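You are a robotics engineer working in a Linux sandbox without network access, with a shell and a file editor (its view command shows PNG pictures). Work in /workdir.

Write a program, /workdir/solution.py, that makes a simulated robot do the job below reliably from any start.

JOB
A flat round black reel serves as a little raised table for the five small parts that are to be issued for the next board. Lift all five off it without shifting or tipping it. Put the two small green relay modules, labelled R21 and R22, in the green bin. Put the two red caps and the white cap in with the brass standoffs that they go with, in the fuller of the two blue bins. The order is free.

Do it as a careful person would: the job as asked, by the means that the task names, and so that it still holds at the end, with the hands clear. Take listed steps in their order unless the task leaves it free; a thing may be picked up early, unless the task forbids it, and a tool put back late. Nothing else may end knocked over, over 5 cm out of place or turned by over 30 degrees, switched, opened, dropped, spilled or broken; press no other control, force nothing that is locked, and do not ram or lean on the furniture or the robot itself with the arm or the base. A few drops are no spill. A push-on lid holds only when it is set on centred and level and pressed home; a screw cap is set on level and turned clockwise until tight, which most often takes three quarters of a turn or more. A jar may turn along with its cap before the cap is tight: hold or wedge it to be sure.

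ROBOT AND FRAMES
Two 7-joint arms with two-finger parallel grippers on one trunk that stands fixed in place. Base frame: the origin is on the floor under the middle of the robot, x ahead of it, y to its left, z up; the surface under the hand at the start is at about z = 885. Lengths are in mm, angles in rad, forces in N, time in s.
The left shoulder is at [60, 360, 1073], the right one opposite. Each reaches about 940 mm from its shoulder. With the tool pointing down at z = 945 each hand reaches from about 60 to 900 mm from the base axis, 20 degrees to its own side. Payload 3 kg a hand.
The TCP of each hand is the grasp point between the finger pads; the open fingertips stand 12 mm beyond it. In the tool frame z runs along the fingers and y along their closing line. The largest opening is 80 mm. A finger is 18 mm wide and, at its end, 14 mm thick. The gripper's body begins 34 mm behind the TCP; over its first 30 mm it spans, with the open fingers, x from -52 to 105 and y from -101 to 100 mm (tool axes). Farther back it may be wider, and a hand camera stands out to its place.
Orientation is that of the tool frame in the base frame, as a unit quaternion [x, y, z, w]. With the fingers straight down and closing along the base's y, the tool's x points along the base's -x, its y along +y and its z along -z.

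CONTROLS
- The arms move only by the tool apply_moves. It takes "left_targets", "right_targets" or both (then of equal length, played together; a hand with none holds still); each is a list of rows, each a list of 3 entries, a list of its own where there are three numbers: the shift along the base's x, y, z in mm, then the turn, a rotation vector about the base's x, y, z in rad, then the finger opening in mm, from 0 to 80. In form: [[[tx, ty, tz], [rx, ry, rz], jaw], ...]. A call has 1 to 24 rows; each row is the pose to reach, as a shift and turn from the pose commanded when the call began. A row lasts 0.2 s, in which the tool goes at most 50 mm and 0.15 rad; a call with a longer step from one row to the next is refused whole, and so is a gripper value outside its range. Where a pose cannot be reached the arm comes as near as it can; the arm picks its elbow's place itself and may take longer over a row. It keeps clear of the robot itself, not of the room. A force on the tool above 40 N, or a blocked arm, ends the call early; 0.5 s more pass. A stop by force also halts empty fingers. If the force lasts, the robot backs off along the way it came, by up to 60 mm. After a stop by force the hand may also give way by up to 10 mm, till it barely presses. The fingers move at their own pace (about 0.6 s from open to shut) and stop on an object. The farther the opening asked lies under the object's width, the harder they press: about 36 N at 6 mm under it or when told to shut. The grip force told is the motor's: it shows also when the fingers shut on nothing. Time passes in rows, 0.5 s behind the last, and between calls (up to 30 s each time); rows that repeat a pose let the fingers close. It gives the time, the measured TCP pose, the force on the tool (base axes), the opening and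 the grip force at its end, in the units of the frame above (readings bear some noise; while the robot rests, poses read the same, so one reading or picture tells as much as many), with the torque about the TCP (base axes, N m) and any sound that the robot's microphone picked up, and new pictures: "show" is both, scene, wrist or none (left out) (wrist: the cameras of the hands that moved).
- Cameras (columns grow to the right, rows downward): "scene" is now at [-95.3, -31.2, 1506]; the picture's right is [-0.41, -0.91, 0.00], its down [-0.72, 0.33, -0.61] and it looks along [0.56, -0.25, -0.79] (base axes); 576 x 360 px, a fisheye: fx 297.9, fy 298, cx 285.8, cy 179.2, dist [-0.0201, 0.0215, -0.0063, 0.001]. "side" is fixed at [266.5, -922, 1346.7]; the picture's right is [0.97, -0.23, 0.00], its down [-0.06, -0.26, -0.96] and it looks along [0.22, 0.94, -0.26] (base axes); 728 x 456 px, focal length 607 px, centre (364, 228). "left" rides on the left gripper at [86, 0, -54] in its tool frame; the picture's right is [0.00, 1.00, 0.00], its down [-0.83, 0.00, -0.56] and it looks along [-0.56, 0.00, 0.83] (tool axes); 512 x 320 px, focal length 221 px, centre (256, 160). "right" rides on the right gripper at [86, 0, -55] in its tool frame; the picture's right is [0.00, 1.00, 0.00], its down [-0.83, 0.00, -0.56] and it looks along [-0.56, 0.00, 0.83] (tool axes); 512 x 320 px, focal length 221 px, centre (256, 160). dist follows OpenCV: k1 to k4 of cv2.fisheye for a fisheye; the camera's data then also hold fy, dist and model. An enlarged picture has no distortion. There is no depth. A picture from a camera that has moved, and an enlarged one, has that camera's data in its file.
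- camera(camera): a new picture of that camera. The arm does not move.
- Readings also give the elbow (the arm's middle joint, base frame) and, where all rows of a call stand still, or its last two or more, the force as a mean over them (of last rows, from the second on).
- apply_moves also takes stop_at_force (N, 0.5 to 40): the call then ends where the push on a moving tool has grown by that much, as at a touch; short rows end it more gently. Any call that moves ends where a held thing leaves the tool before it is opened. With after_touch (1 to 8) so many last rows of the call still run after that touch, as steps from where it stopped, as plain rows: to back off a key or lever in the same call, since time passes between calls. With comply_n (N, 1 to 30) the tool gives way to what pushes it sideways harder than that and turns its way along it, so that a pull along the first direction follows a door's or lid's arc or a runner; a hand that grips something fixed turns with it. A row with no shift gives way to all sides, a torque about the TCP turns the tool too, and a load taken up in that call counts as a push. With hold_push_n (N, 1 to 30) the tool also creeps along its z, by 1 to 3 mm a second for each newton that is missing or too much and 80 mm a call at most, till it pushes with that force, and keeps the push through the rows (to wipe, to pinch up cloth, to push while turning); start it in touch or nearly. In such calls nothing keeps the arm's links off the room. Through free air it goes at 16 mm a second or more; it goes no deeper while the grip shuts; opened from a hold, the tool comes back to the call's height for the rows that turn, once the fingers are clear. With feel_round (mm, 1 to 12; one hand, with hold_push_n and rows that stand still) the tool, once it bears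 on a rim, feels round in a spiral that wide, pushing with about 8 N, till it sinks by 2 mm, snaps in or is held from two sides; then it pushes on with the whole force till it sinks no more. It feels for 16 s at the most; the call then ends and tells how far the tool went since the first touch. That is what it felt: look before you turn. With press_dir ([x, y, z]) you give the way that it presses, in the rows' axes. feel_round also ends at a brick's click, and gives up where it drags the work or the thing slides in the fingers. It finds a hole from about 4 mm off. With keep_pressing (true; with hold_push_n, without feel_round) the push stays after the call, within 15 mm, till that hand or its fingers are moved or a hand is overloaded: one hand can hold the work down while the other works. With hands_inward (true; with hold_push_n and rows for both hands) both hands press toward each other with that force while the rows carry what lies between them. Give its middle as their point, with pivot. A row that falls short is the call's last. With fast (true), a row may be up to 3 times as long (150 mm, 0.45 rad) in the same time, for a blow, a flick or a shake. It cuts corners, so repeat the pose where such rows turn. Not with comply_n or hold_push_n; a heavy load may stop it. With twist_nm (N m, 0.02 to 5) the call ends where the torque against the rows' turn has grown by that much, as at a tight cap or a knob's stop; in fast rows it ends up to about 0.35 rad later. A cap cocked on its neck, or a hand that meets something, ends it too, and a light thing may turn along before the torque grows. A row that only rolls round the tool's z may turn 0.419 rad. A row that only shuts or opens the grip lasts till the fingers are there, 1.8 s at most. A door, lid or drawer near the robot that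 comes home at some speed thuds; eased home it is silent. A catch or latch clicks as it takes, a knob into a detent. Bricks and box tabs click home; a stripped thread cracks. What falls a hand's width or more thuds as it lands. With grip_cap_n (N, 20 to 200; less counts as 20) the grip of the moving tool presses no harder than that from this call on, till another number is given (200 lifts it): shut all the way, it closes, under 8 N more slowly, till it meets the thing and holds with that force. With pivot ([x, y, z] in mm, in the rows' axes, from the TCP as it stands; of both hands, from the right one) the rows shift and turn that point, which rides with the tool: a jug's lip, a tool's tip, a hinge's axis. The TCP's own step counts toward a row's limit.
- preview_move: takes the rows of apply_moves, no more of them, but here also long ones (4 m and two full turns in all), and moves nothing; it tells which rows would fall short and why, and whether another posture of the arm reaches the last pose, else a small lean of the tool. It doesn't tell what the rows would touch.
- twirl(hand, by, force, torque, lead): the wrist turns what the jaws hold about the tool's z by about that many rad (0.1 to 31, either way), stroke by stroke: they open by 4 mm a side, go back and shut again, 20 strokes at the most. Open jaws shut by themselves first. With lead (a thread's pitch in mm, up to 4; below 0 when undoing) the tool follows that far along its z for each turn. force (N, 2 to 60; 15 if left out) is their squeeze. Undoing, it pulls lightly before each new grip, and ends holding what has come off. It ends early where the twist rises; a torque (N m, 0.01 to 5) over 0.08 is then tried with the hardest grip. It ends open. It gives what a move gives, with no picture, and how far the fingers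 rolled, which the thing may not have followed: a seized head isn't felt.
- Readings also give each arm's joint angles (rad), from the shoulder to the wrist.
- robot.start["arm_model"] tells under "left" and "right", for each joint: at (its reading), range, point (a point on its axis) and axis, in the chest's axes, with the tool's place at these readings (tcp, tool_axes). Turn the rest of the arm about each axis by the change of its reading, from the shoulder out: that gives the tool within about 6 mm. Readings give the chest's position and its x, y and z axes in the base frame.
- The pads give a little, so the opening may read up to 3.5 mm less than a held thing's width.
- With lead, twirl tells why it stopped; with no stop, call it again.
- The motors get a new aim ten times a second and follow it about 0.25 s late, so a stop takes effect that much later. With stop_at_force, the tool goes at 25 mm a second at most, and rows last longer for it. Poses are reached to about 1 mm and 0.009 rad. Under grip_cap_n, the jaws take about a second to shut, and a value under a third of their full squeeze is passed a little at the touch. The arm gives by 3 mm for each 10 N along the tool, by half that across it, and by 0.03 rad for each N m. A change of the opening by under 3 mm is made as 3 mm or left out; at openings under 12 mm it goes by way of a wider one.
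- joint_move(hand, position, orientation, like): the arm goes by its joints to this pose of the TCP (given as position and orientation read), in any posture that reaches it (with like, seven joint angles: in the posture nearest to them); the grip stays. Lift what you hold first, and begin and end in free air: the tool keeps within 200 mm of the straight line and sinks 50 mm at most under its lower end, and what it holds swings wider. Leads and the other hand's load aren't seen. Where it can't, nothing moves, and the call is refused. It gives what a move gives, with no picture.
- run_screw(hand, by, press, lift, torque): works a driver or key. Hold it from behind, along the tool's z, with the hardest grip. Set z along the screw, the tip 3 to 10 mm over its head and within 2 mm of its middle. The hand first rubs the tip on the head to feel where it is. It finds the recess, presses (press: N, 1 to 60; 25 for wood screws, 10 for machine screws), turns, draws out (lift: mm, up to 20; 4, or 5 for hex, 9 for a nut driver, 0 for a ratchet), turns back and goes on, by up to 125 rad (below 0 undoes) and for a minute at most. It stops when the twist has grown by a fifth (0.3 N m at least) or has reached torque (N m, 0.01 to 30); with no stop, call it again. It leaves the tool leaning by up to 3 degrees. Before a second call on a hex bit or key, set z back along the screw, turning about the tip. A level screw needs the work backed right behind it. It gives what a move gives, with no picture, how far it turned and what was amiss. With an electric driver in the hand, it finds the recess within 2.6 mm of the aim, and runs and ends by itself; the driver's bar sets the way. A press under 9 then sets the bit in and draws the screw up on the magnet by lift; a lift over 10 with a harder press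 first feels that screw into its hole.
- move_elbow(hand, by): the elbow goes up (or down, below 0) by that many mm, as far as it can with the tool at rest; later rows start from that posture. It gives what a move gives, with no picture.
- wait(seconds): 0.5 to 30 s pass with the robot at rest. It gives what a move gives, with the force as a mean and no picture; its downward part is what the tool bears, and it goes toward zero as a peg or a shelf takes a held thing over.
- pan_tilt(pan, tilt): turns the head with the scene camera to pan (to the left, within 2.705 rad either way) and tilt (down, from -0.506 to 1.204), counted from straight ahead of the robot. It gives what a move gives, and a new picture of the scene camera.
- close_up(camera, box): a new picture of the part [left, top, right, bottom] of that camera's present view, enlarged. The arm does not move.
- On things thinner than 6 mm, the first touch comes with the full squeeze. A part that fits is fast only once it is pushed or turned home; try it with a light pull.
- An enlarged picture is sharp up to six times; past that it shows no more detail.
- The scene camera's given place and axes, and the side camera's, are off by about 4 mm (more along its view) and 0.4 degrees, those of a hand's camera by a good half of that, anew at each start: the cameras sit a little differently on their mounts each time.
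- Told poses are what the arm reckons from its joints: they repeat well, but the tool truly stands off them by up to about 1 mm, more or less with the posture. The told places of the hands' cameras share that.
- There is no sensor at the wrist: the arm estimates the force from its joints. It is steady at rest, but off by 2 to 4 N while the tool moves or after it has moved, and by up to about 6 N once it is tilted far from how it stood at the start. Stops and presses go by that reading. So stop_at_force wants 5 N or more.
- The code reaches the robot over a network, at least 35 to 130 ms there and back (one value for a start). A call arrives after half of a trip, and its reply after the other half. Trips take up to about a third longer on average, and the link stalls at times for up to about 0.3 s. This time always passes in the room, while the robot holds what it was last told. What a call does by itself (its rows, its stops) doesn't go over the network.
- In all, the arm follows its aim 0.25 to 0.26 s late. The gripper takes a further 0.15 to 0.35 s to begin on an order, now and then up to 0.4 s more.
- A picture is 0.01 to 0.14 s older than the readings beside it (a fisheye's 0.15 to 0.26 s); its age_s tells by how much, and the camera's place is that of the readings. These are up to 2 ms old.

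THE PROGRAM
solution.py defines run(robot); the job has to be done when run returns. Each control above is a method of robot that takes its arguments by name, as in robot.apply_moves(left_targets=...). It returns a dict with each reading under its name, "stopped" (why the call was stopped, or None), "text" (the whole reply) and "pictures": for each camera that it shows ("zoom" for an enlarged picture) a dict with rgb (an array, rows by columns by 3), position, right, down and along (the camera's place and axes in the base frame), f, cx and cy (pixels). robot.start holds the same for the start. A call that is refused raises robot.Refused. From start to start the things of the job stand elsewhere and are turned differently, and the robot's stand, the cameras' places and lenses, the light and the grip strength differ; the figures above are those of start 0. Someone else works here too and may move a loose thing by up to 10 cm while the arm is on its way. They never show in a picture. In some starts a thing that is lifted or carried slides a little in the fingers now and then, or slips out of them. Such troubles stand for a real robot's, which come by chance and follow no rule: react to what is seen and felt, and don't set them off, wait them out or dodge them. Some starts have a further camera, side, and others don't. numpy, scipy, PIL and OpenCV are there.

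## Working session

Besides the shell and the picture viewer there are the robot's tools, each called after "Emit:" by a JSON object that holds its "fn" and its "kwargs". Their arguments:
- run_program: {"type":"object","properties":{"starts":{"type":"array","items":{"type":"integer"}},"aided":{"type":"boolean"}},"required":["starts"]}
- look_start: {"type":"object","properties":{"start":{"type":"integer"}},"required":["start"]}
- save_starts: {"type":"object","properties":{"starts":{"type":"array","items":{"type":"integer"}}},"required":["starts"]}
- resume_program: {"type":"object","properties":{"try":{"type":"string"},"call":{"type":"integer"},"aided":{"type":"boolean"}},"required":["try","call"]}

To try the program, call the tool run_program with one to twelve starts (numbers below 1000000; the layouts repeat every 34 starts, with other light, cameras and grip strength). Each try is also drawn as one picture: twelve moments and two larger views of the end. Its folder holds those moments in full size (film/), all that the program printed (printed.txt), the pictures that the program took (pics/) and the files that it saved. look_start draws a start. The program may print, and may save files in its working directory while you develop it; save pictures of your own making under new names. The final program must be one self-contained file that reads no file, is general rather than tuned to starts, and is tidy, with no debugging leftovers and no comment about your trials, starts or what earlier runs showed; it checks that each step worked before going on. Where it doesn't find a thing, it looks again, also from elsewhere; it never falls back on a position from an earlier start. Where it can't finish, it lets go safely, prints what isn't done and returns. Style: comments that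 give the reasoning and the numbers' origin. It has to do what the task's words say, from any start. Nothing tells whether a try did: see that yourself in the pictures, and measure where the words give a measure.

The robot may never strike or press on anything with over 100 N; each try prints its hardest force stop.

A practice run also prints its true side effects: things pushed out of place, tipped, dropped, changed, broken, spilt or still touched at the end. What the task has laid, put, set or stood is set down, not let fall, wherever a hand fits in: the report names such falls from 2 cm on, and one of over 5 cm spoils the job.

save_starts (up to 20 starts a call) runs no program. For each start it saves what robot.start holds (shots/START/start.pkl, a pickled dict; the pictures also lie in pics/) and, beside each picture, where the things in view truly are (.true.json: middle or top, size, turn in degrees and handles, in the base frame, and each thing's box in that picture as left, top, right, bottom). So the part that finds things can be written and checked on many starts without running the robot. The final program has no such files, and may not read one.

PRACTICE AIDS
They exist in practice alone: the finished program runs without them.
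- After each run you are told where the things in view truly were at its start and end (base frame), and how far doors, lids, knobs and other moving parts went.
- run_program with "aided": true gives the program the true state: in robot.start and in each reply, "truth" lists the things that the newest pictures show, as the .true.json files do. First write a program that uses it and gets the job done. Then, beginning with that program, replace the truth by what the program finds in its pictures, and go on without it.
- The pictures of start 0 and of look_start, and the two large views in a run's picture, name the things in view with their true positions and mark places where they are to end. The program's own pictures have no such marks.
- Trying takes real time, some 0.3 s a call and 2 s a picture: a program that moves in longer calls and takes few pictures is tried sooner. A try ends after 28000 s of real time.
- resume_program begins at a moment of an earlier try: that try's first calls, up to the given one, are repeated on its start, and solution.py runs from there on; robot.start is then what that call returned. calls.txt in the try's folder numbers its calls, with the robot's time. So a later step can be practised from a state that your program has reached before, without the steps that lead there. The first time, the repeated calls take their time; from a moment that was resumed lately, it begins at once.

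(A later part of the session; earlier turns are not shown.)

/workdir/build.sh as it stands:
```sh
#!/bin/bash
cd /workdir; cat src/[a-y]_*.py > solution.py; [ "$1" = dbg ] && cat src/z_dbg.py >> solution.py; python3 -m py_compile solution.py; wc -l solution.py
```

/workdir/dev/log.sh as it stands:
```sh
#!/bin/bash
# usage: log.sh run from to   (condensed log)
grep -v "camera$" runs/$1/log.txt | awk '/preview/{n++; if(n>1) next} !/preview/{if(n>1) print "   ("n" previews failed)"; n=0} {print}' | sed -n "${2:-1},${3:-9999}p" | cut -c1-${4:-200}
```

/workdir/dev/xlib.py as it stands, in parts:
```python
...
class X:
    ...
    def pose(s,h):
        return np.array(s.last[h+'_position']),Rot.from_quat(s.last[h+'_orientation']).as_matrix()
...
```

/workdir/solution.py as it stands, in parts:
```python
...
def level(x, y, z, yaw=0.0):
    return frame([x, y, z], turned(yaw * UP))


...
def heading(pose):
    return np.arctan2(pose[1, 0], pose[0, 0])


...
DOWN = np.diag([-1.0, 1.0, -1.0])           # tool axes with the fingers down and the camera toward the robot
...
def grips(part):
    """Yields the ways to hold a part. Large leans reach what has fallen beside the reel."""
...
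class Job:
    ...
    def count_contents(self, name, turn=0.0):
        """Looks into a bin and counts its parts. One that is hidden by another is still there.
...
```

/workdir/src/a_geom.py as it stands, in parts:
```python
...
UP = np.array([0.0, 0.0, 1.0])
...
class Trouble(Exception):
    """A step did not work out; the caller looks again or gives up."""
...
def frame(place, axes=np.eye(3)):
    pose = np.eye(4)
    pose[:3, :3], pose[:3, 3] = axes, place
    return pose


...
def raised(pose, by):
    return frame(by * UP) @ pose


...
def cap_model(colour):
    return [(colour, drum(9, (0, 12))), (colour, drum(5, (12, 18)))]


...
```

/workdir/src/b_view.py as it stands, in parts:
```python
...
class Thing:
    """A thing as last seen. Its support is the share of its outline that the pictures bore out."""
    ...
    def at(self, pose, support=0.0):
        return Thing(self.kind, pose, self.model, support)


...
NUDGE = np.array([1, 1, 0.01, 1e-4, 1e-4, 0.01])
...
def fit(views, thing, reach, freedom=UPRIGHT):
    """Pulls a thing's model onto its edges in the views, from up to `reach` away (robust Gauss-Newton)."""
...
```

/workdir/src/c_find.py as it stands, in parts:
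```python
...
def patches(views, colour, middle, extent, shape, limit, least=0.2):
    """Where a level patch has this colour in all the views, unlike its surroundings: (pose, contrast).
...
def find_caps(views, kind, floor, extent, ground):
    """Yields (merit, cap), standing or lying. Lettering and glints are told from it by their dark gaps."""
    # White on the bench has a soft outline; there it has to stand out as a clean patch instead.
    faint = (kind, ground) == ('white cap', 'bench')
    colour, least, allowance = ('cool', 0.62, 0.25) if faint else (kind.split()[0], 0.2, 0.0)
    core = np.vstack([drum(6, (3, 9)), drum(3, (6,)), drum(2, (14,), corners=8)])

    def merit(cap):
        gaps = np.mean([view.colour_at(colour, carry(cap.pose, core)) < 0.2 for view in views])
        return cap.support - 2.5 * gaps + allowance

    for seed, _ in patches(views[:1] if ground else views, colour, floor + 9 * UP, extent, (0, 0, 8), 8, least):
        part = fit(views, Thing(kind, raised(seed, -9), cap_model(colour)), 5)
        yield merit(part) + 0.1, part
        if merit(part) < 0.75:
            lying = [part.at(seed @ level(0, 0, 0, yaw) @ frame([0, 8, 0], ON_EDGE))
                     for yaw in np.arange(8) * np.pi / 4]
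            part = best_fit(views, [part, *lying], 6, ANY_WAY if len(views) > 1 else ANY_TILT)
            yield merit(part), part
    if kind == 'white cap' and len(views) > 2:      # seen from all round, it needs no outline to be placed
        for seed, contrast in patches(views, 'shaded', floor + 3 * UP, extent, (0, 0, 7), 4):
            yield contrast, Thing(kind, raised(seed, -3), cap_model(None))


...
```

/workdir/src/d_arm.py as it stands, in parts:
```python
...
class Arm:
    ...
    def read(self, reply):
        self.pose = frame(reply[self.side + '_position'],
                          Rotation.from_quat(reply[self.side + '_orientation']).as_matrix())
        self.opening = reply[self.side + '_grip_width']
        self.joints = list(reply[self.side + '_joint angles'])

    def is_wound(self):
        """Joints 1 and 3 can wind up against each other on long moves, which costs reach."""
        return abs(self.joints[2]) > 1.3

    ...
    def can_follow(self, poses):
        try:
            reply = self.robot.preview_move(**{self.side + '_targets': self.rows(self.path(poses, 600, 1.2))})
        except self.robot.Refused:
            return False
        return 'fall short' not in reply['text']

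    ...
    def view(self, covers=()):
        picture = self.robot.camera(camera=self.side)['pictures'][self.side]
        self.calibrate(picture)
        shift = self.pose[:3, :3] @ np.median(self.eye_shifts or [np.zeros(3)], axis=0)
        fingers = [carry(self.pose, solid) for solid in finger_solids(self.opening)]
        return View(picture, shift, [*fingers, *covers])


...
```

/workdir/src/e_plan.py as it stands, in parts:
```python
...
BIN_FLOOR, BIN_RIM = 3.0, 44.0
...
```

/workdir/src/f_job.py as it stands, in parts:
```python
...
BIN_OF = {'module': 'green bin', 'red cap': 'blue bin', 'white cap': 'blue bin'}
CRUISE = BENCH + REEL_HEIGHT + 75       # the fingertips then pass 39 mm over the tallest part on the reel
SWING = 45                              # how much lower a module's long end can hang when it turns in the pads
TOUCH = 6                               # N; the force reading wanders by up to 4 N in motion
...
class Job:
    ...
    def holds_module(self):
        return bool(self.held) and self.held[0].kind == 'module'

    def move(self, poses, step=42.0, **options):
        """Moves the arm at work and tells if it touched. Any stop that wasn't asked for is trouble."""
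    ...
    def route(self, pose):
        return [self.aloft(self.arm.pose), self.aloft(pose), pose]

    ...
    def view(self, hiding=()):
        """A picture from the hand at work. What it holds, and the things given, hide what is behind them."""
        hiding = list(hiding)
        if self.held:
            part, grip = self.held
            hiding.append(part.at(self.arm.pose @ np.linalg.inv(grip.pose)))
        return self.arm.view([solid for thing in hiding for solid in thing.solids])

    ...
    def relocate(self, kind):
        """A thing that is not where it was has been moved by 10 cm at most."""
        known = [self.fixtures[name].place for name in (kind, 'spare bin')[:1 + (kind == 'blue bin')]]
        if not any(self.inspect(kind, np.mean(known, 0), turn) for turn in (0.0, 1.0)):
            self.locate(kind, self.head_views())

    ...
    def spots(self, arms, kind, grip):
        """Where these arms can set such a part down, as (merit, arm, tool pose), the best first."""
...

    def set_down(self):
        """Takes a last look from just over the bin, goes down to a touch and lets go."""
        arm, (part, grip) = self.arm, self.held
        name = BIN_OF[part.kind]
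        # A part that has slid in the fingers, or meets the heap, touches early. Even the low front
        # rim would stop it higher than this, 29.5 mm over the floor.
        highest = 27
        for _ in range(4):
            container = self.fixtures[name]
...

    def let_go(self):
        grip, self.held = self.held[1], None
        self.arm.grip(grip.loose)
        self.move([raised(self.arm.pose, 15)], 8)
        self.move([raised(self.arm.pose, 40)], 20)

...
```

```bash
cd /workdir && python - <<'E'
def sub(f,a,b):
    s=open(f).read(); assert s.count(a)==1,(f,a,s.count(a)); open(f,'w').write(s.replace(a,b))
sub('src/c_find.py',"""    for seed, _ in patches(views[:1] if ground else views, colour, floor + 9 * UP, extent, (0, 0, 8), 8, least):
        part = fit(views, Thing(kind, raised(seed, -9), cap_model(colour)), 5)
        yield merit(part) + 0.1, part
""","""    for seed, contrast in patches(views[:1] if ground else views, colour, floor + 9 * UP, extent, (0, 0, 8), 8, least):
        guess = Thing(kind, raised(seed, -9), cap_model(colour))
        if ground == 'blue':                        # in a bin's shade only its lit side may show
            yield min(contrast + 0.05, 0.6), guess
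        part = fit(views, guess, 5)
        yield merit(part) + 0.1, part
""")
sub('src/d_arm.py',"return abs(self.joints[2]) > 1.3","return max(abs(self.joints[0]), abs(self.joints[2])) > 1.3")
sub('src/f_job.py',"SWING = 45  ","SWING = 60  ")
s=open('src/f_job.py').read()
i=s.index("    def set_down(self):"); j=s.index("    def let_go(self):")
s=s[:i]+'''    def held_part(self):
        """The part in the fingers, where it is if it has not slid."""
        part, grip = self.held
        return part.at(self.arm.pose @ np.linalg.inv(grip.pose))

    def set_down(self):
        """Takes a last look from just over the bin, goes down to a touch and lets go."""
        arm, (part, grip) = self.arm, self.held
        name, hover = BIN_OF[part.kind], SWING + 10 if self.holds_module() else 55
        # A part that has slid in the fingers, or meets the heap, touches early. Even the low front
        # rim would stop it higher than this, 29.5 mm over the floor.
        highest = 27
        for _ in range(4):
            container = self.fixtures[name]
            goal = next((tool for _, _, tool in self.spots([arm], part.kind, grip)
                         if arm.can_follow([*self.route(raised(tool, hover)), tool])), None)
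            if goal is None:
                break
            self.move(self.route(raised(goal, hover)), 32)
            seen = fit([self.view([self.fixtures['reel']])], container, 4, NUDGE)
            if seen.support < 0.4:
                self.relocate(name)
                continue
            goal, floor = seen.pose @ np.linalg.inv(container.pose) @ goal, container.place[2] + BIN_FLOOR
            self.move([raised(goal, hover - 5)])
            self.move([goal], 4, stop_at_force=TOUCH)
            if self.holds_module() and arm.pose[2, 3] > goal[2, 3] + 14:
                self.lay_flat(goal)
            if self.held_part().foot < floor + highest or arm.pose[2, 3] < goal[2, 3] + 5:
                self.contents[part.kind].append(part.at(goal @ np.linalg.inv(grip.pose)))
                self.let_go()
                return
            if self.holds_module():                 # stopped so high again, it stands on its end, not on a rim
                highest = SWING
            self.blocked.append(goal)
            self.move([raised(goal, hover)], 20)
        raise Trouble(f'no way was found to set the {part.kind} down in the {name}')

    def lay_flat(self, goal):
        """A module that has swung in the pads meets the floor early, with its long end.

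        That end is put where it belongs, and the hand goes down in an arc round it, firmly enough
        to turn the module back. It hangs by the relay's upper corner, about 8 mm past the TCP.
        """
        part = self.held_part()
        way = np.cross(goal[:3, 1], UP)
        way *= np.sign(way @ (part.middle - self.arm.pose[:3, 3]))
        length = np.max((np.vstack(part.solids) - self.arm.pose[:3, 3]) @ way) + 8
        arc = [frame(rise * UP + way * (length - np.sqrt(max(length ** 2 - (rise + 8) ** 2, 0)))) @ goal
               for rise in np.linspace(self.arm.pose[2, 3] - goal[2, 3], 0, 8)]
        self.move([raised(self.arm.pose, 6), raised(arc[0], 6)], 10)
        self.move(arc, 4, stop_at_force=15)

'''+s[j:]
s=s.replace('''        hiding = list(hiding)
        if self.held:
            part, grip = self.held
            hiding.append(part.at(self.arm.pose @ np.linalg.inv(grip.pose)))
''','''        hiding = [*hiding, self.held_part()] if self.held else hiding
''')
open('src/f_job.py','w').write(s)
E
cat dev/preset.py; sed -n 30,40p runs/023_start106/calls.txt; sed -n 32,38p runs/016_start29/calls.txt; dev/log.sh 016_start29 10 34 170
```

```text
_init=Job.__init__
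def _preset(self,robot):
    _init(self,robot); self.lifted['module']=self.counted['module']=2
    self.lifted['red cap']=self.counted['red cap']=2
Job.__init__=_preset
_por=Job.parts_on_reel
Job.parts_on_reel=lambda self: sorted(_por(self),key=lambda p:p.kind!='white cap') if not self.counted['white cap'] else []
30 65.1 s apply_moves
31 65.2 s camera
32 66.8 s apply_moves
33 68.3 s apply_moves
34 69.0 s preview_move
35 72.5 s apply_moves
36 72.6 s camera
37 73.9 s apply_moves
38 75.0 s apply_moves
39 76.1 s apply_moves
40 76.3 s preview_move
32 56.4 s camera
33 58.0 s apply_moves
34 59.4 s apply_moves
35 59.9 s preview_move
36 63.7 s apply_moves
37 63.8 s camera
38 64.9 s apply_moves
    find_fixtures [green bin] -> [<green bin [374.1, 125.9, 885.0] y-129 t0 s0.94>] 
    find_fixtures [blue bin] -> [<blue bin [741.9, -58.3, 913.0] y-90 t0 s0.72> <blue bin [859.7, -63.2, 913.0] y-90 t0 s0.60>] 
#18 28s r [663, 13, 1145] w=80.0 
#19 31s r [752, -32, 1153] w=80.0 
    find_fixtures [blue bin] -> [<blue bin [744.7, -62.0, 913.0] y-91 t0 s0.88> <blue bin [862.1, -66.3, 913.0] y-90 t0 s0.72>] 
#22 35s r [311, -16, 1075] w=80.0 
#24 38s r [358, -42, 1093] w=80.0 
    fit [] -> <reel [371.5, -50.6, 964.8] y-175 t0 s0.74> 
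    find_parts [module] -> [<module [406.5, -97.8, 976.6] y-90 t0 s0.73> <module [406.9, -3.7, 976.6] y-90 t0 s0.72>] 
    find_parts [red cap] -> [<red cap [326.0, -110.6, 973.8] y-8 t0 s1.00> <red cap [326.6, 10.0, 973.8] y-4 t0 s1.00>] 
    find_parts [white cap] -> [<white cap [300.8, -50.2, 973.8] y5 t0 s0.94>] 
#26 preview right hand would fall short: row 6, 7, 8 (row 6: joint 2, 7 at its end (1 is at the shoulder); short by 5.0 mm and 0.192 rad; another posture of the arm reach
    plan [] -> <grip w15.2 [14.0, 3.1, 18.5] c1.5 y180> (20.4s)
#28 52s r [409, -104, 1043] w=26.9 
#29 54s r [410, -104, 1014] w=26.9 
    fit [] -> <module [406.0, -97.1, 976.6] y-91 t0 s0.83> 
#31 56s r [409, -110, 984] w=26.9 
    fit [] -> <module [406.4, -97.0, 976.6] y-91 t0 s0.84> 
#33 58s r [409, -111, 984] w=14.0  ('mod', 404, -97, 977, -91, 0)
#34 59s r [408, -112, 1003] w=14.0  ('mod', 404, -98, 996, -91, 0)
    spots [module] -> [[5.86 right [404.0, 141.0, 906.0]] [5.06 right [381.0, 156.0, 906.0]]] 
#36 64s r [404, 141, 962] w=14.0  ('mod', 391, 146, 943, -38, 30)
    fit [] -> <green bin [376.0, 125.7, 885.0] y-129 t0 s0.74> 
#38 65s r [406, 140, 956] w=14.0  ('mod', 393, 144, 937, -38, 30)
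#39 67s r [407, 141, 937] w=14.0 stopped in row 8 (right hand): the force on the tool changed by as much as was asked; the commanded pose now l ('mod', 393, 145, 918, -38
```

```bash
cd /workdir && cat > dev/preset2.py <<'E'

def _work(self):
    from_run={305:((371.2,-99,964.6),(305.4,128.3,18)),376:((371.5,-50.6,964.8),(375,125.8,-129))}
    reel,g=from_run[305 if self.arm.pose[0,3]<340 else 376]
    self.fixtures={'reel':Thing('reel',level(*reel)),'green bin':Thing('green bin',level(g[0],g[1],885,np.radians(g[2])))}
    part=Thing('module',level(406,reel[1]+47,965,-np.pi/2))
    gs=[x for x in grips(part) if x.width==15.2 and abs(heading(x.pose@frame([0,0,0],DOWN)))>3]
    grip=max(gs,key=lambda x:(self.arm.pose@np.linalg.inv(x.pose))[2,2])
    self.held=part,grip; self.arm.jaw=0.0; self.lifted['module']=1
    self.set_down(); self.count_contents('green bin')
Job.work=_work
Job.park=lambda self:None
E
./build.sh dbg && cat dev/preset2.py >> solution.py
```

```text
1276 solution.py
```

Emit:
{"fn": "resume_program", "kwargs": {"try": "023_start106", "call": 36, "aided": true}}

```text
start 106: the program ran to its end; ended at 114 s after 29 calls; force stops 0; side effects: none; picture: runs/024_start106/film.png
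truly, at the start (base frame, mm): relay module middle [405.0, -53.0, 977.0], turned -90.0 degrees; green pass bin top [305.0, 128.0, 888.0], turned 18.0 degrees; relay module middle [405.0, -147.0, 977.0], turned -90.0 degrees; red dust cap middle [325.0, -40.0, 974.0], turned -90.0 degrees; main standoff bin top [861.0, -114.0, 916.0], turned -90.0 degrees; white dust cap middle [300.0, -100.0, 974.0], turned -90.0 degrees; red dust cap middle [325.0, -160.0, 974.0], turned -90.0 degrees; component reel middle [370.0, -100.0, 958.0], turned -90.0 degrees; steel screw middle [596.0, -9.0, 891.0], turned -53.0 degrees; freshly soldered board middle [590.0, 200.0, 890.0], turned -90.0 degrees; steel screw middle [617.0, -9.0, 891.0], turned -29.0 degrees; steel screw middle [639.0, -9.0, 891.0], turned -5.0 degrees; grey screw dish middle [619.0, -30.0, 892.0], turned -90.0 degrees; steel screw middle [595.0, -45.0, 891.0], turned -41.0 degrees; steel screw middle [616.0, -45.0, 891.0], turned -17.0 degrees; steel screw middle [638.0, -46.0, 891.0], turned 7.0 degrees
truly, at the end (base frame, mm): relay module middle [320.0, 149.0, 900.0], turned -81.0 degrees; green pass bin top [297.0, 144.0, 888.0], turned 9.0 degrees; relay module middle [405.0, -147.0, 977.0], turned -90.0 degrees; red dust cap middle [325.0, -40.0, 974.0], turned -90.0 degrees; white dust cap middle [300.0, -100.0, 974.0], turned -90.0 degrees; red dust cap middle [325.0, -160.0, 974.0], turned -90.0 degrees; component reel middle [370.0, -100.0, 958.0], turned -90.0 degrees; green pass bin middle [299.0, 144.0, 907.0], turned 9.0 degrees; flux cleaner pot middle [370.0, -100.0, 918.0], turned -90.0 degrees; freshly soldered board middle [590.0, 200.0, 890.0], turned -90.0 degrees; steel screw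 middle [596.0, -9.0, 891.0], turned -53.0 degrees; steel screw middle [595.0, -45.0, 891.0], turned -41.0 degrees; steel screw middle [617.0, -9.0, 891.0], turned -29.0 degrees; antistatic brush middle [540.0, 430.0, 902.0], turned -80.0 degrees; grey screw dish middle [619.0, -30.0, 892.0], turned -90.0 degrees; route card middle [520.0, 650.0, 886.0], turned -90.0 degrees
truly, parts that move: front left spare board standoff turns from 0 (shut) to 1440 (open) degrees: 0 at the start, 0 to 0 on the way, 0 at the end; left edge near spare board standoff turns from 0 (shut) to 1440 (open) degrees: 1440 at the start, 1440 to 1440 on the way, 1440 at the end; second row left spare board standoff turns from 0 (shut) to 1440 (open) degrees: 1440 at the start, 1440 to 1440 on the way, 1440 at the end; left edge far spare board standoff turns from 0 (shut) to 1440 (open) degrees: 1440 at the start, 1440 to 1440 on the way, 1440 at the end; third row left spare board standoff turns from 0 (shut) to 1440 (open) degrees: 1440 at the start, 1440 to 1440 on the way, 1440 at the end; driver spindle slides from 0 (shut) to 8 (open) mm: -0 at the start, -0 to -0 on the way, -0 at the end; second row middle spare board standoff turns from 0 (shut) to 1440 (open) degrees: 1440 at the start, 1440 to 1440 on the way, 1440 at the end; front right spare board standoff turns from 0 (shut) to 1440 (open) degrees: 0 at the start, 0 to 0 on the way, 0 at the end
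Not done: 1 of 2 module(s) seen in the green bin.
Not done: 0 of 2 red cap(s) seen in the blue bin.
Not done: 0 of 1 white cap(s) seen in the blue bin.
```

Emit:
{"fn": "resume_program", "kwargs": {"try": "016_start29", "call": 37, "aided": true}}

```text
start 29: the program ran to its end; ended at 86 s after 15 calls; force stops 0; side effects: none; picture: runs/025_start29/film.png
truly, at the start (base frame, mm): relay module middle [405.0, -3.0, 977.0], turned -90.0 degrees; green pass bin top [374.0, 126.0, 888.0], turned -128.0 degrees; relay module middle [405.0, -97.0, 977.0], turned -90.0 degrees; red dust cap middle [325.0, 10.0, 974.0], turned -90.0 degrees; main standoff bin top [861.0, -64.0, 916.0], turned -90.0 degrees; white dust cap middle [300.0, -50.0, 974.0], turned -90.0 degrees; red dust cap middle [325.0, -110.0, 974.0], turned -90.0 degrees; component reel middle [370.0, -50.0, 958.0], turned -90.0 degrees; bowl controller plug middle [886.0, 440.0, 1100.0], turned -90.0 degrees; amber standoff driver middle [573.0, -220.0, 913.0], turned 180.0 degrees; freshly soldered board middle [590.0, 250.0, 890.0], turned -90.0 degrees; bowl controller cord middle [860.0, 465.0, 1027.0]; driver spindle middle [555.0, -106.0, 916.0], slid to -0.0 (shut 0.0, open 8.0); feed rate dial middle [741.0, 442.0, 928.0], turned to -45.0 degrees (shut -45.0, open 45.0); hexagon socket middle [555.0, -81.0, 916.0], turned to 0.0 degrees (shut 0.0, open 360.0); steel screw middle [618.0, 40.0, 891.0], turned -5.0 degrees
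truly, at the end (base frame, mm): relay module middle [405.0, -3.0, 977.0], turned -90.0 degrees; green pass bin top [374.0, 126.0, 888.0], turned -128.0 degrees; relay module middle [389.0, 146.0, 900.0], turned -39.0 degrees; red dust cap middle [325.0, 10.0, 974.0], turned -90.0 degrees; main standoff bin top [861.0, -64.0, 916.0], turned -90.0 degrees; white dust cap middle [300.0, -50.0, 974.0], turned -90.0 degrees; red dust cap middle [325.0, -110.0, 974.0], turned -90.0 degrees; component reel middle [370.0, -50.0, 958.0], turned -90.0 degrees; green pass bin middle [373.0, 125.0, 907.0], turned -128.0 degrees; flux cleaner pot middle [370.0, -50.0, 918.0], turned -90.0 degrees; steel screw middle [575.0, 41.0, 891.0], turned -53.0 degrees; steel screw middle [574.0, 5.0, 891.0], turned -41.0 degrees; steel screw middle [596.0, 41.0, 891.0], turned -29.0 degrees; freshly soldered board middle [590.0, 250.0, 890.0], turned -90.0 degrees; grey screw dish middle [598.0, 20.0, 892.0], turned -90.0 degrees; steel screw middle [595.0, 5.0, 891.0], turned -17.0 degrees
truly, parts that move: driver spindle slides from 0 (shut) to 8 (open) mm: -0 at the start, -0 to -0 on the way, -0 at the end; feed rate dial turns from -45 (shut) to 45 (open) degrees: -45 at the start, -45 to -45 on the way, -45 at the end; hexagon socket turns from 0 (shut) to 360 (open) degrees: 0 at the start, 0 to 0 on the way, 0 at the end; front left spare board standoff turns from 0 (shut) to 1440 (open) degrees: 0 at the start, 0 to 0 on the way, 0 at the end; left edge near spare board standoff turns from 0 (shut) to 1440 (open) degrees: 1440 at the start, 1440 to 1440 on the way, 1440 at the end; front right spare board standoff turns from 0 (shut) to 1440 (open) degrees: 0 at the start, 0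 to 0 on the way, 0 at the end
Not done: 1 of 2 module(s) seen in the green bin.
Not done: 0 of 2 red cap(s) seen in the blue bin.
Not done: 0 of 1 white cap(s) seen in the blue bin.
```

```bash
cd /workdir && for r in $(ls runs | tail -2); do echo == $r; dev/log.sh $r 1 40 260; done
```

```text
== 024_start106
    spots [module] -> [[6.54 right [276.0, 104.0, 905.0]] [6.48 right [329.0, 121.0, 905.0]]] 
#2 76s r [275, 104, 974] w=13.8  ('mod', 270, 107, 944, -74, 59)
    fit [] -> <green bin [304.7, 127.2, 885.0] y18 t0 s1.00> 
#4 77s r [275, 103, 970] w=13.8  ('mod', 270, 106, 940, -74, 59)
#5 79s r [276, 102, 958] w=13.6 stopped in row 5 (right hand): the force on the tool changed by as much as was asked; the commanded pose now l ('mod', 270, 107, 929, -72, 58)
#6 81s r [257, 156, 964] w=13.6  ('gbin', 298, 144, 907, 9, 0) ('mod', 252, 160, 935, -72, 57)
#7 85s r [270, 118, 941] w=13.6 stopped in row 18 (right hand): the force on the tool changed by as much as was asked; the commanded pose now  ('gbin', 299, 141, 907, 9, 0) ('mod', 262, 129, 919, -72, 31)
#8 86s r [275, 103, 975] w=13.6  ('mod', 267, 115, 952, -71, 31)
    spots [module] -> [[6.48 right [329.0, 121.0, 905.0]] [4.52 right [265.0, 130.0, 905.0]]] 
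#10 90s r [329, 121, 974] w=13.6  ('mod', 321, 132, 952, -72, 31)
    fit [] -> <green bin [304.2, 130.0, 885.0] y18 t0 s0.23> 
#13 92s r [284, 195, 1131] w=13.6  ('mod', 278, 200, 1105, -71, 48)
    find_fixtures [green bin] -> [<green bin [297.0, 139.5, 885.0] y9 t0 s0.96>] 
    spots [module] -> [[6.61 right [327.0, 130.0, 905.0]] [6.40 right [279.0, 123.0, 905.0]]] 
#16 95s r [327, 130, 975] w=13.6  ('mod', 321, 141, 951, -81, 35)
#17 camera ('mod', 321, 142, 951, -81, 35)
    fit [] -> <green bin [296.4, 139.5, 885.0] y9 t0 s1.00> 
#18 97s r [327, 130, 970] w=13.6  ('mod', 321, 142, 946, -81, 35)
#19 99s r [327, 130, 944] w=13.6 stopped in row 8 (right hand): the force on the tool changed by as much as was asked; the commanded pose now l ('mod', 321, 142, 920, -81, 33)
#20 101s r [322, 152, 950] w=13.6  ('gbin', 299, 144, 907, 9, 0) ('mod', 317, 163, 926, -81, 33)
#21 105s r [326, 133, 912] w=13.6 stopped in row 17 (right hand): the force on the tool changed by as much as was asked; the commanded pose now  ('mod', 320, 149, 900, -81, 0)
#22 106s r [326, 133, 912] w=20.6 
#23 107s r [326, 133, 927] w=20.6 
#24 109s r [327, 133, 967] w=20.6 
#26 111s r [286, 208, 1040] w=80.0 
#28 114s r [295, 153, 1044] w=80.0 
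    fit [] -> <green bin [297.6, 143.9, 885.0] y9 t0 s0.99> 
    find_parts [module green] -> [<module [321.6, 149.5, 899.8] y-82 t0 s0.85>] 
!!! Not done: 1 of 2 module(s) seen in the green bin.
!!! Not done: 0 of 2 red cap(s) seen in the blue bin.
!!! Not done: 0 of 1 white cap(s) seen in the blue bin.
== 025_start29
    spots [module] -> [[5.86 right [405.0, 140.0, 906.0]] [4.95 right [384.0, 159.0, 906.0]]] 
#2 67s r [405, 140, 976] w=14.0  ('mod', 392, 144, 957, -38, 30)
    fit [] -> <green bin [374.6, 124.3, 885.0] y-129 t0 s0.98> 
#4 68s r [405, 140, 972] w=14.0  ('mod', 392, 144, 952, -38, 30)
#5 71s r [404, 139, 938] w=14.0 stopped in row 11 (right hand): the force on the tool changed by as much as was asked; the commanded pose now  ('mod', 391, 144, 919, -39, 30)
#6 72s r [394, 148, 943] w=14.0  ('mod', 381, 152, 924, -39, 30)
#7 76s r [405, 139, 911] w=14.0  ('mod', 389, 146, 901, -39, 1)
#8 78s r [405, 139, 911] w=21.1  ('mod', 389, 146, 900, -39, 0)
#9 80s r [405, 139, 926] w=21.1 
#10 81s r [405, 139, 966] w=21.1 
#12 83s r [320, 170, 1040] w=79.6 
#14 86s r [365, 134, 1044] w=79.6 
    fit [] -> <green bin [375.5, 125.3, 885.0] y-129 t0 s0.97> 
    find_parts [module green] -> [<module [392.0, 145.7, 899.8] y-40 t0 s0.78>] 
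!!! Not done: 1 of 2 module(s) seen in the green bin.
!!! Not done: 0 of 2 red cap(s) seen in the blue bin.
!!! Not done: 0 of 1 white cap(s) seen in the blue bin.
```

```bash
cd /workdir && python - <<'E'
def sub(f,a,b):
    s=open(f).read(); assert s.count(a)==1,(f,a,s.count(a)); open(f,'w').write(s.replace(a,b))
sub('src/f_job.py','''        That end is put where it belongs, and the hand goes down in an arc round it, firmly enough
        to turn the module back. It hangs by the relay's upper corner, about 8 mm past the TCP.
        """
        part = self.held_part()
        way = np.cross(goal[:3, 1], UP)
        way *= np.sign(way @ (part.middle - self.arm.pose[:3, 3]))
        length = np.max((np.vstack(part.solids) - self.arm.pose[:3, 3]) @ way) + 8
        arc = [frame(rise * UP + way * (length - np.sqrt(max(length ** 2 - (rise + 8) ** 2, 0)))) @ goal
               for rise in np.linspace(self.arm.pose[2, 3] - goal[2, 3], 0, 8)]
''','''        That end is put where it belongs, and the hand goes down in an arc round it, firmly enough
        to turn the module back. The parabola is within 5 mm of the arc of the relay's upper corner.
        """
        way = np.cross(goal[:3, 1], UP)
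        way *= np.sign(way @ (self.held_part().middle - self.arm.pose[:3, 3]))
        arc = [frame(rise * UP + rise ** 2 / 90 * way) @ goal
               for rise in np.linspace(self.arm.pose[2, 3] - goal[2, 3], 0, 8)]
''')
E
./build.sh dbg && cat dev/preset2.py >> solution.py
```

```text
1274 solution.py
```

Emit:
{"fn": "resume_program", "kwargs": {"try": "023_start106", "call": 36, "aided": true}}

```text
start 106: the program ran to its end; ended at 95 s after 15 calls; force stops 0; side effects: none; picture: runs/026_start106/film.png
truly, at the start (base frame, mm): relay module middle [405.0, -53.0, 977.0], turned -90.0 degrees; green pass bin top [305.0, 128.0, 888.0], turned 18.0 degrees; relay module middle [405.0, -147.0, 977.0], turned -90.0 degrees; red dust cap middle [325.0, -40.0, 974.0], turned -90.0 degrees; main standoff bin top [861.0, -114.0, 916.0], turned -90.0 degrees; white dust cap middle [300.0, -100.0, 974.0], turned -90.0 degrees; red dust cap middle [325.0, -160.0, 974.0], turned -90.0 degrees; component reel middle [370.0, -100.0, 958.0], turned -90.0 degrees; steel screw middle [596.0, -9.0, 891.0], turned -53.0 degrees; freshly soldered board middle [590.0, 200.0, 890.0], turned -90.0 degrees; steel screw middle [617.0, -9.0, 891.0], turned -29.0 degrees; steel screw middle [639.0, -9.0, 891.0], turned -5.0 degrees; grey screw dish middle [619.0, -30.0, 892.0], turned -90.0 degrees; steel screw middle [595.0, -45.0, 891.0], turned -41.0 degrees; steel screw middle [616.0, -45.0, 891.0], turned -17.0 degrees; steel screw middle [638.0, -46.0, 891.0], turned 7.0 degrees
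truly, at the end (base frame, mm): relay module middle [265.0, 118.0, 900.0], turned -72.0 degrees; green pass bin top [304.0, 130.0, 888.0], turned 17.0 degrees; relay module middle [405.0, -147.0, 977.0], turned -90.0 degrees; red dust cap middle [325.0, -40.0, 974.0], turned -90.0 degrees; white dust cap middle [300.0, -100.0, 974.0], turned -90.0 degrees; red dust cap middle [325.0, -160.0, 974.0], turned -90.0 degrees; component reel middle [370.0, -100.0, 958.0], turned -90.0 degrees; green pass bin middle [306.0, 130.0, 907.0], turned 17.0 degrees; flux cleaner pot middle [370.0, -100.0, 918.0], turned -90.0 degrees; freshly soldered board middle [590.0, 200.0, 890.0], turned -90.0 degrees; steel screw middle [596.0, -9.0, 891.0], turned -53.0 degrees; grey screw dish middle [619.0, -30.0, 892.0], turned -90.0 degrees; hexagon socket middle [555.0, -131.0, 916.0], turned to 0.0 degrees (shut 0.0, open 360.0); antistatic brush middle [540.0, 430.0, 902.0], turned -80.0 degrees; route card middle [520.0, 650.0, 886.0], turned -90.0 degrees; driver spindle middle [555.0, -155.0, 916.0], slid to -0.0 (shut 0.0, open 8.0)
truly, parts that move: hexagon socket turns from 0 (shut) to 360 (open) degrees: 0 at the start, 0 to 0 on the way, 0 at the end; driver spindle slides from 0 (shut) to 8 (open) mm: -0 at the start, -0 to -0 on the way, -0 at the end
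Not done: 1 of 2 module(s) seen in the green bin.
Not done: 0 of 2 red cap(s) seen in the blue bin.
Not done: 0 of 1 white cap(s) seen in the blue bin.
```

```bash
cd /workdir && for r in $(ls runs | tail -1); do echo == $r; dev/log.sh $r 1 40 260; done
```

```text
== 026_start106
    spots [module] -> [[6.54 right [276.0, 104.0, 905.0]] [6.48 right [329.0, 121.0, 905.0]]] 
#2 76s r [276, 104, 975] w=13.8  ('mod', 271, 108, 945, -74, 59)
#3 camera ('mod', 271, 108, 944, -75, 59)
    fit [] -> <green bin [304.3, 126.9, 885.0] y18 t0 s1.00> 
#4 77s r [275, 102, 969] w=13.8  ('mod', 270, 106, 939, -75, 59)
#5 79s r [275, 102, 959] w=13.6 stopped in row 5 (right hand): the force on the tool changed by as much as was asked; the commanded pose now l ('mod', 270, 106, 929, -74, 59)
#6 80s r [264, 134, 965] w=13.6  ('gbin', 306, 130, 907, 17, 0) ('mod', 259, 137, 935, -74, 59)
#7 86s r [275, 103, 912] w=13.6 stopped in row 22 (right hand): the force on the tool changed by as much as was asked; the commanded pose now  ('mod', 266, 118, 900, -72, 0)
#8 87s r [274, 103, 912] w=20.6  ('mod', 265, 118, 900, -72, 0)
#9 88s r [273, 103, 927] w=20.6 
#10 89s r [274, 103, 967] w=20.6 
#12 92s r [284, 195, 1040] w=80.0 
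#14 95s r [301, 141, 1044] w=80.0 
    fit [] -> <green bin [304.6, 129.6, 885.0] y17 t0 s0.99> 
    find_parts [module green] -> [<module [266.6, 118.7, 899.8] y-72 t0 s0.82>] 
!!! Not done: 1 of 2 module(s) seen in the green bin.
!!! Not done: 0 of 2 red cap(s) seen in the blue bin.
!!! Not done: 0 of 1 white cap(s) seen in the blue bin.
```

```bash
cd /workdir && ./build.sh dbg
```

```text
1274 solution.py
```

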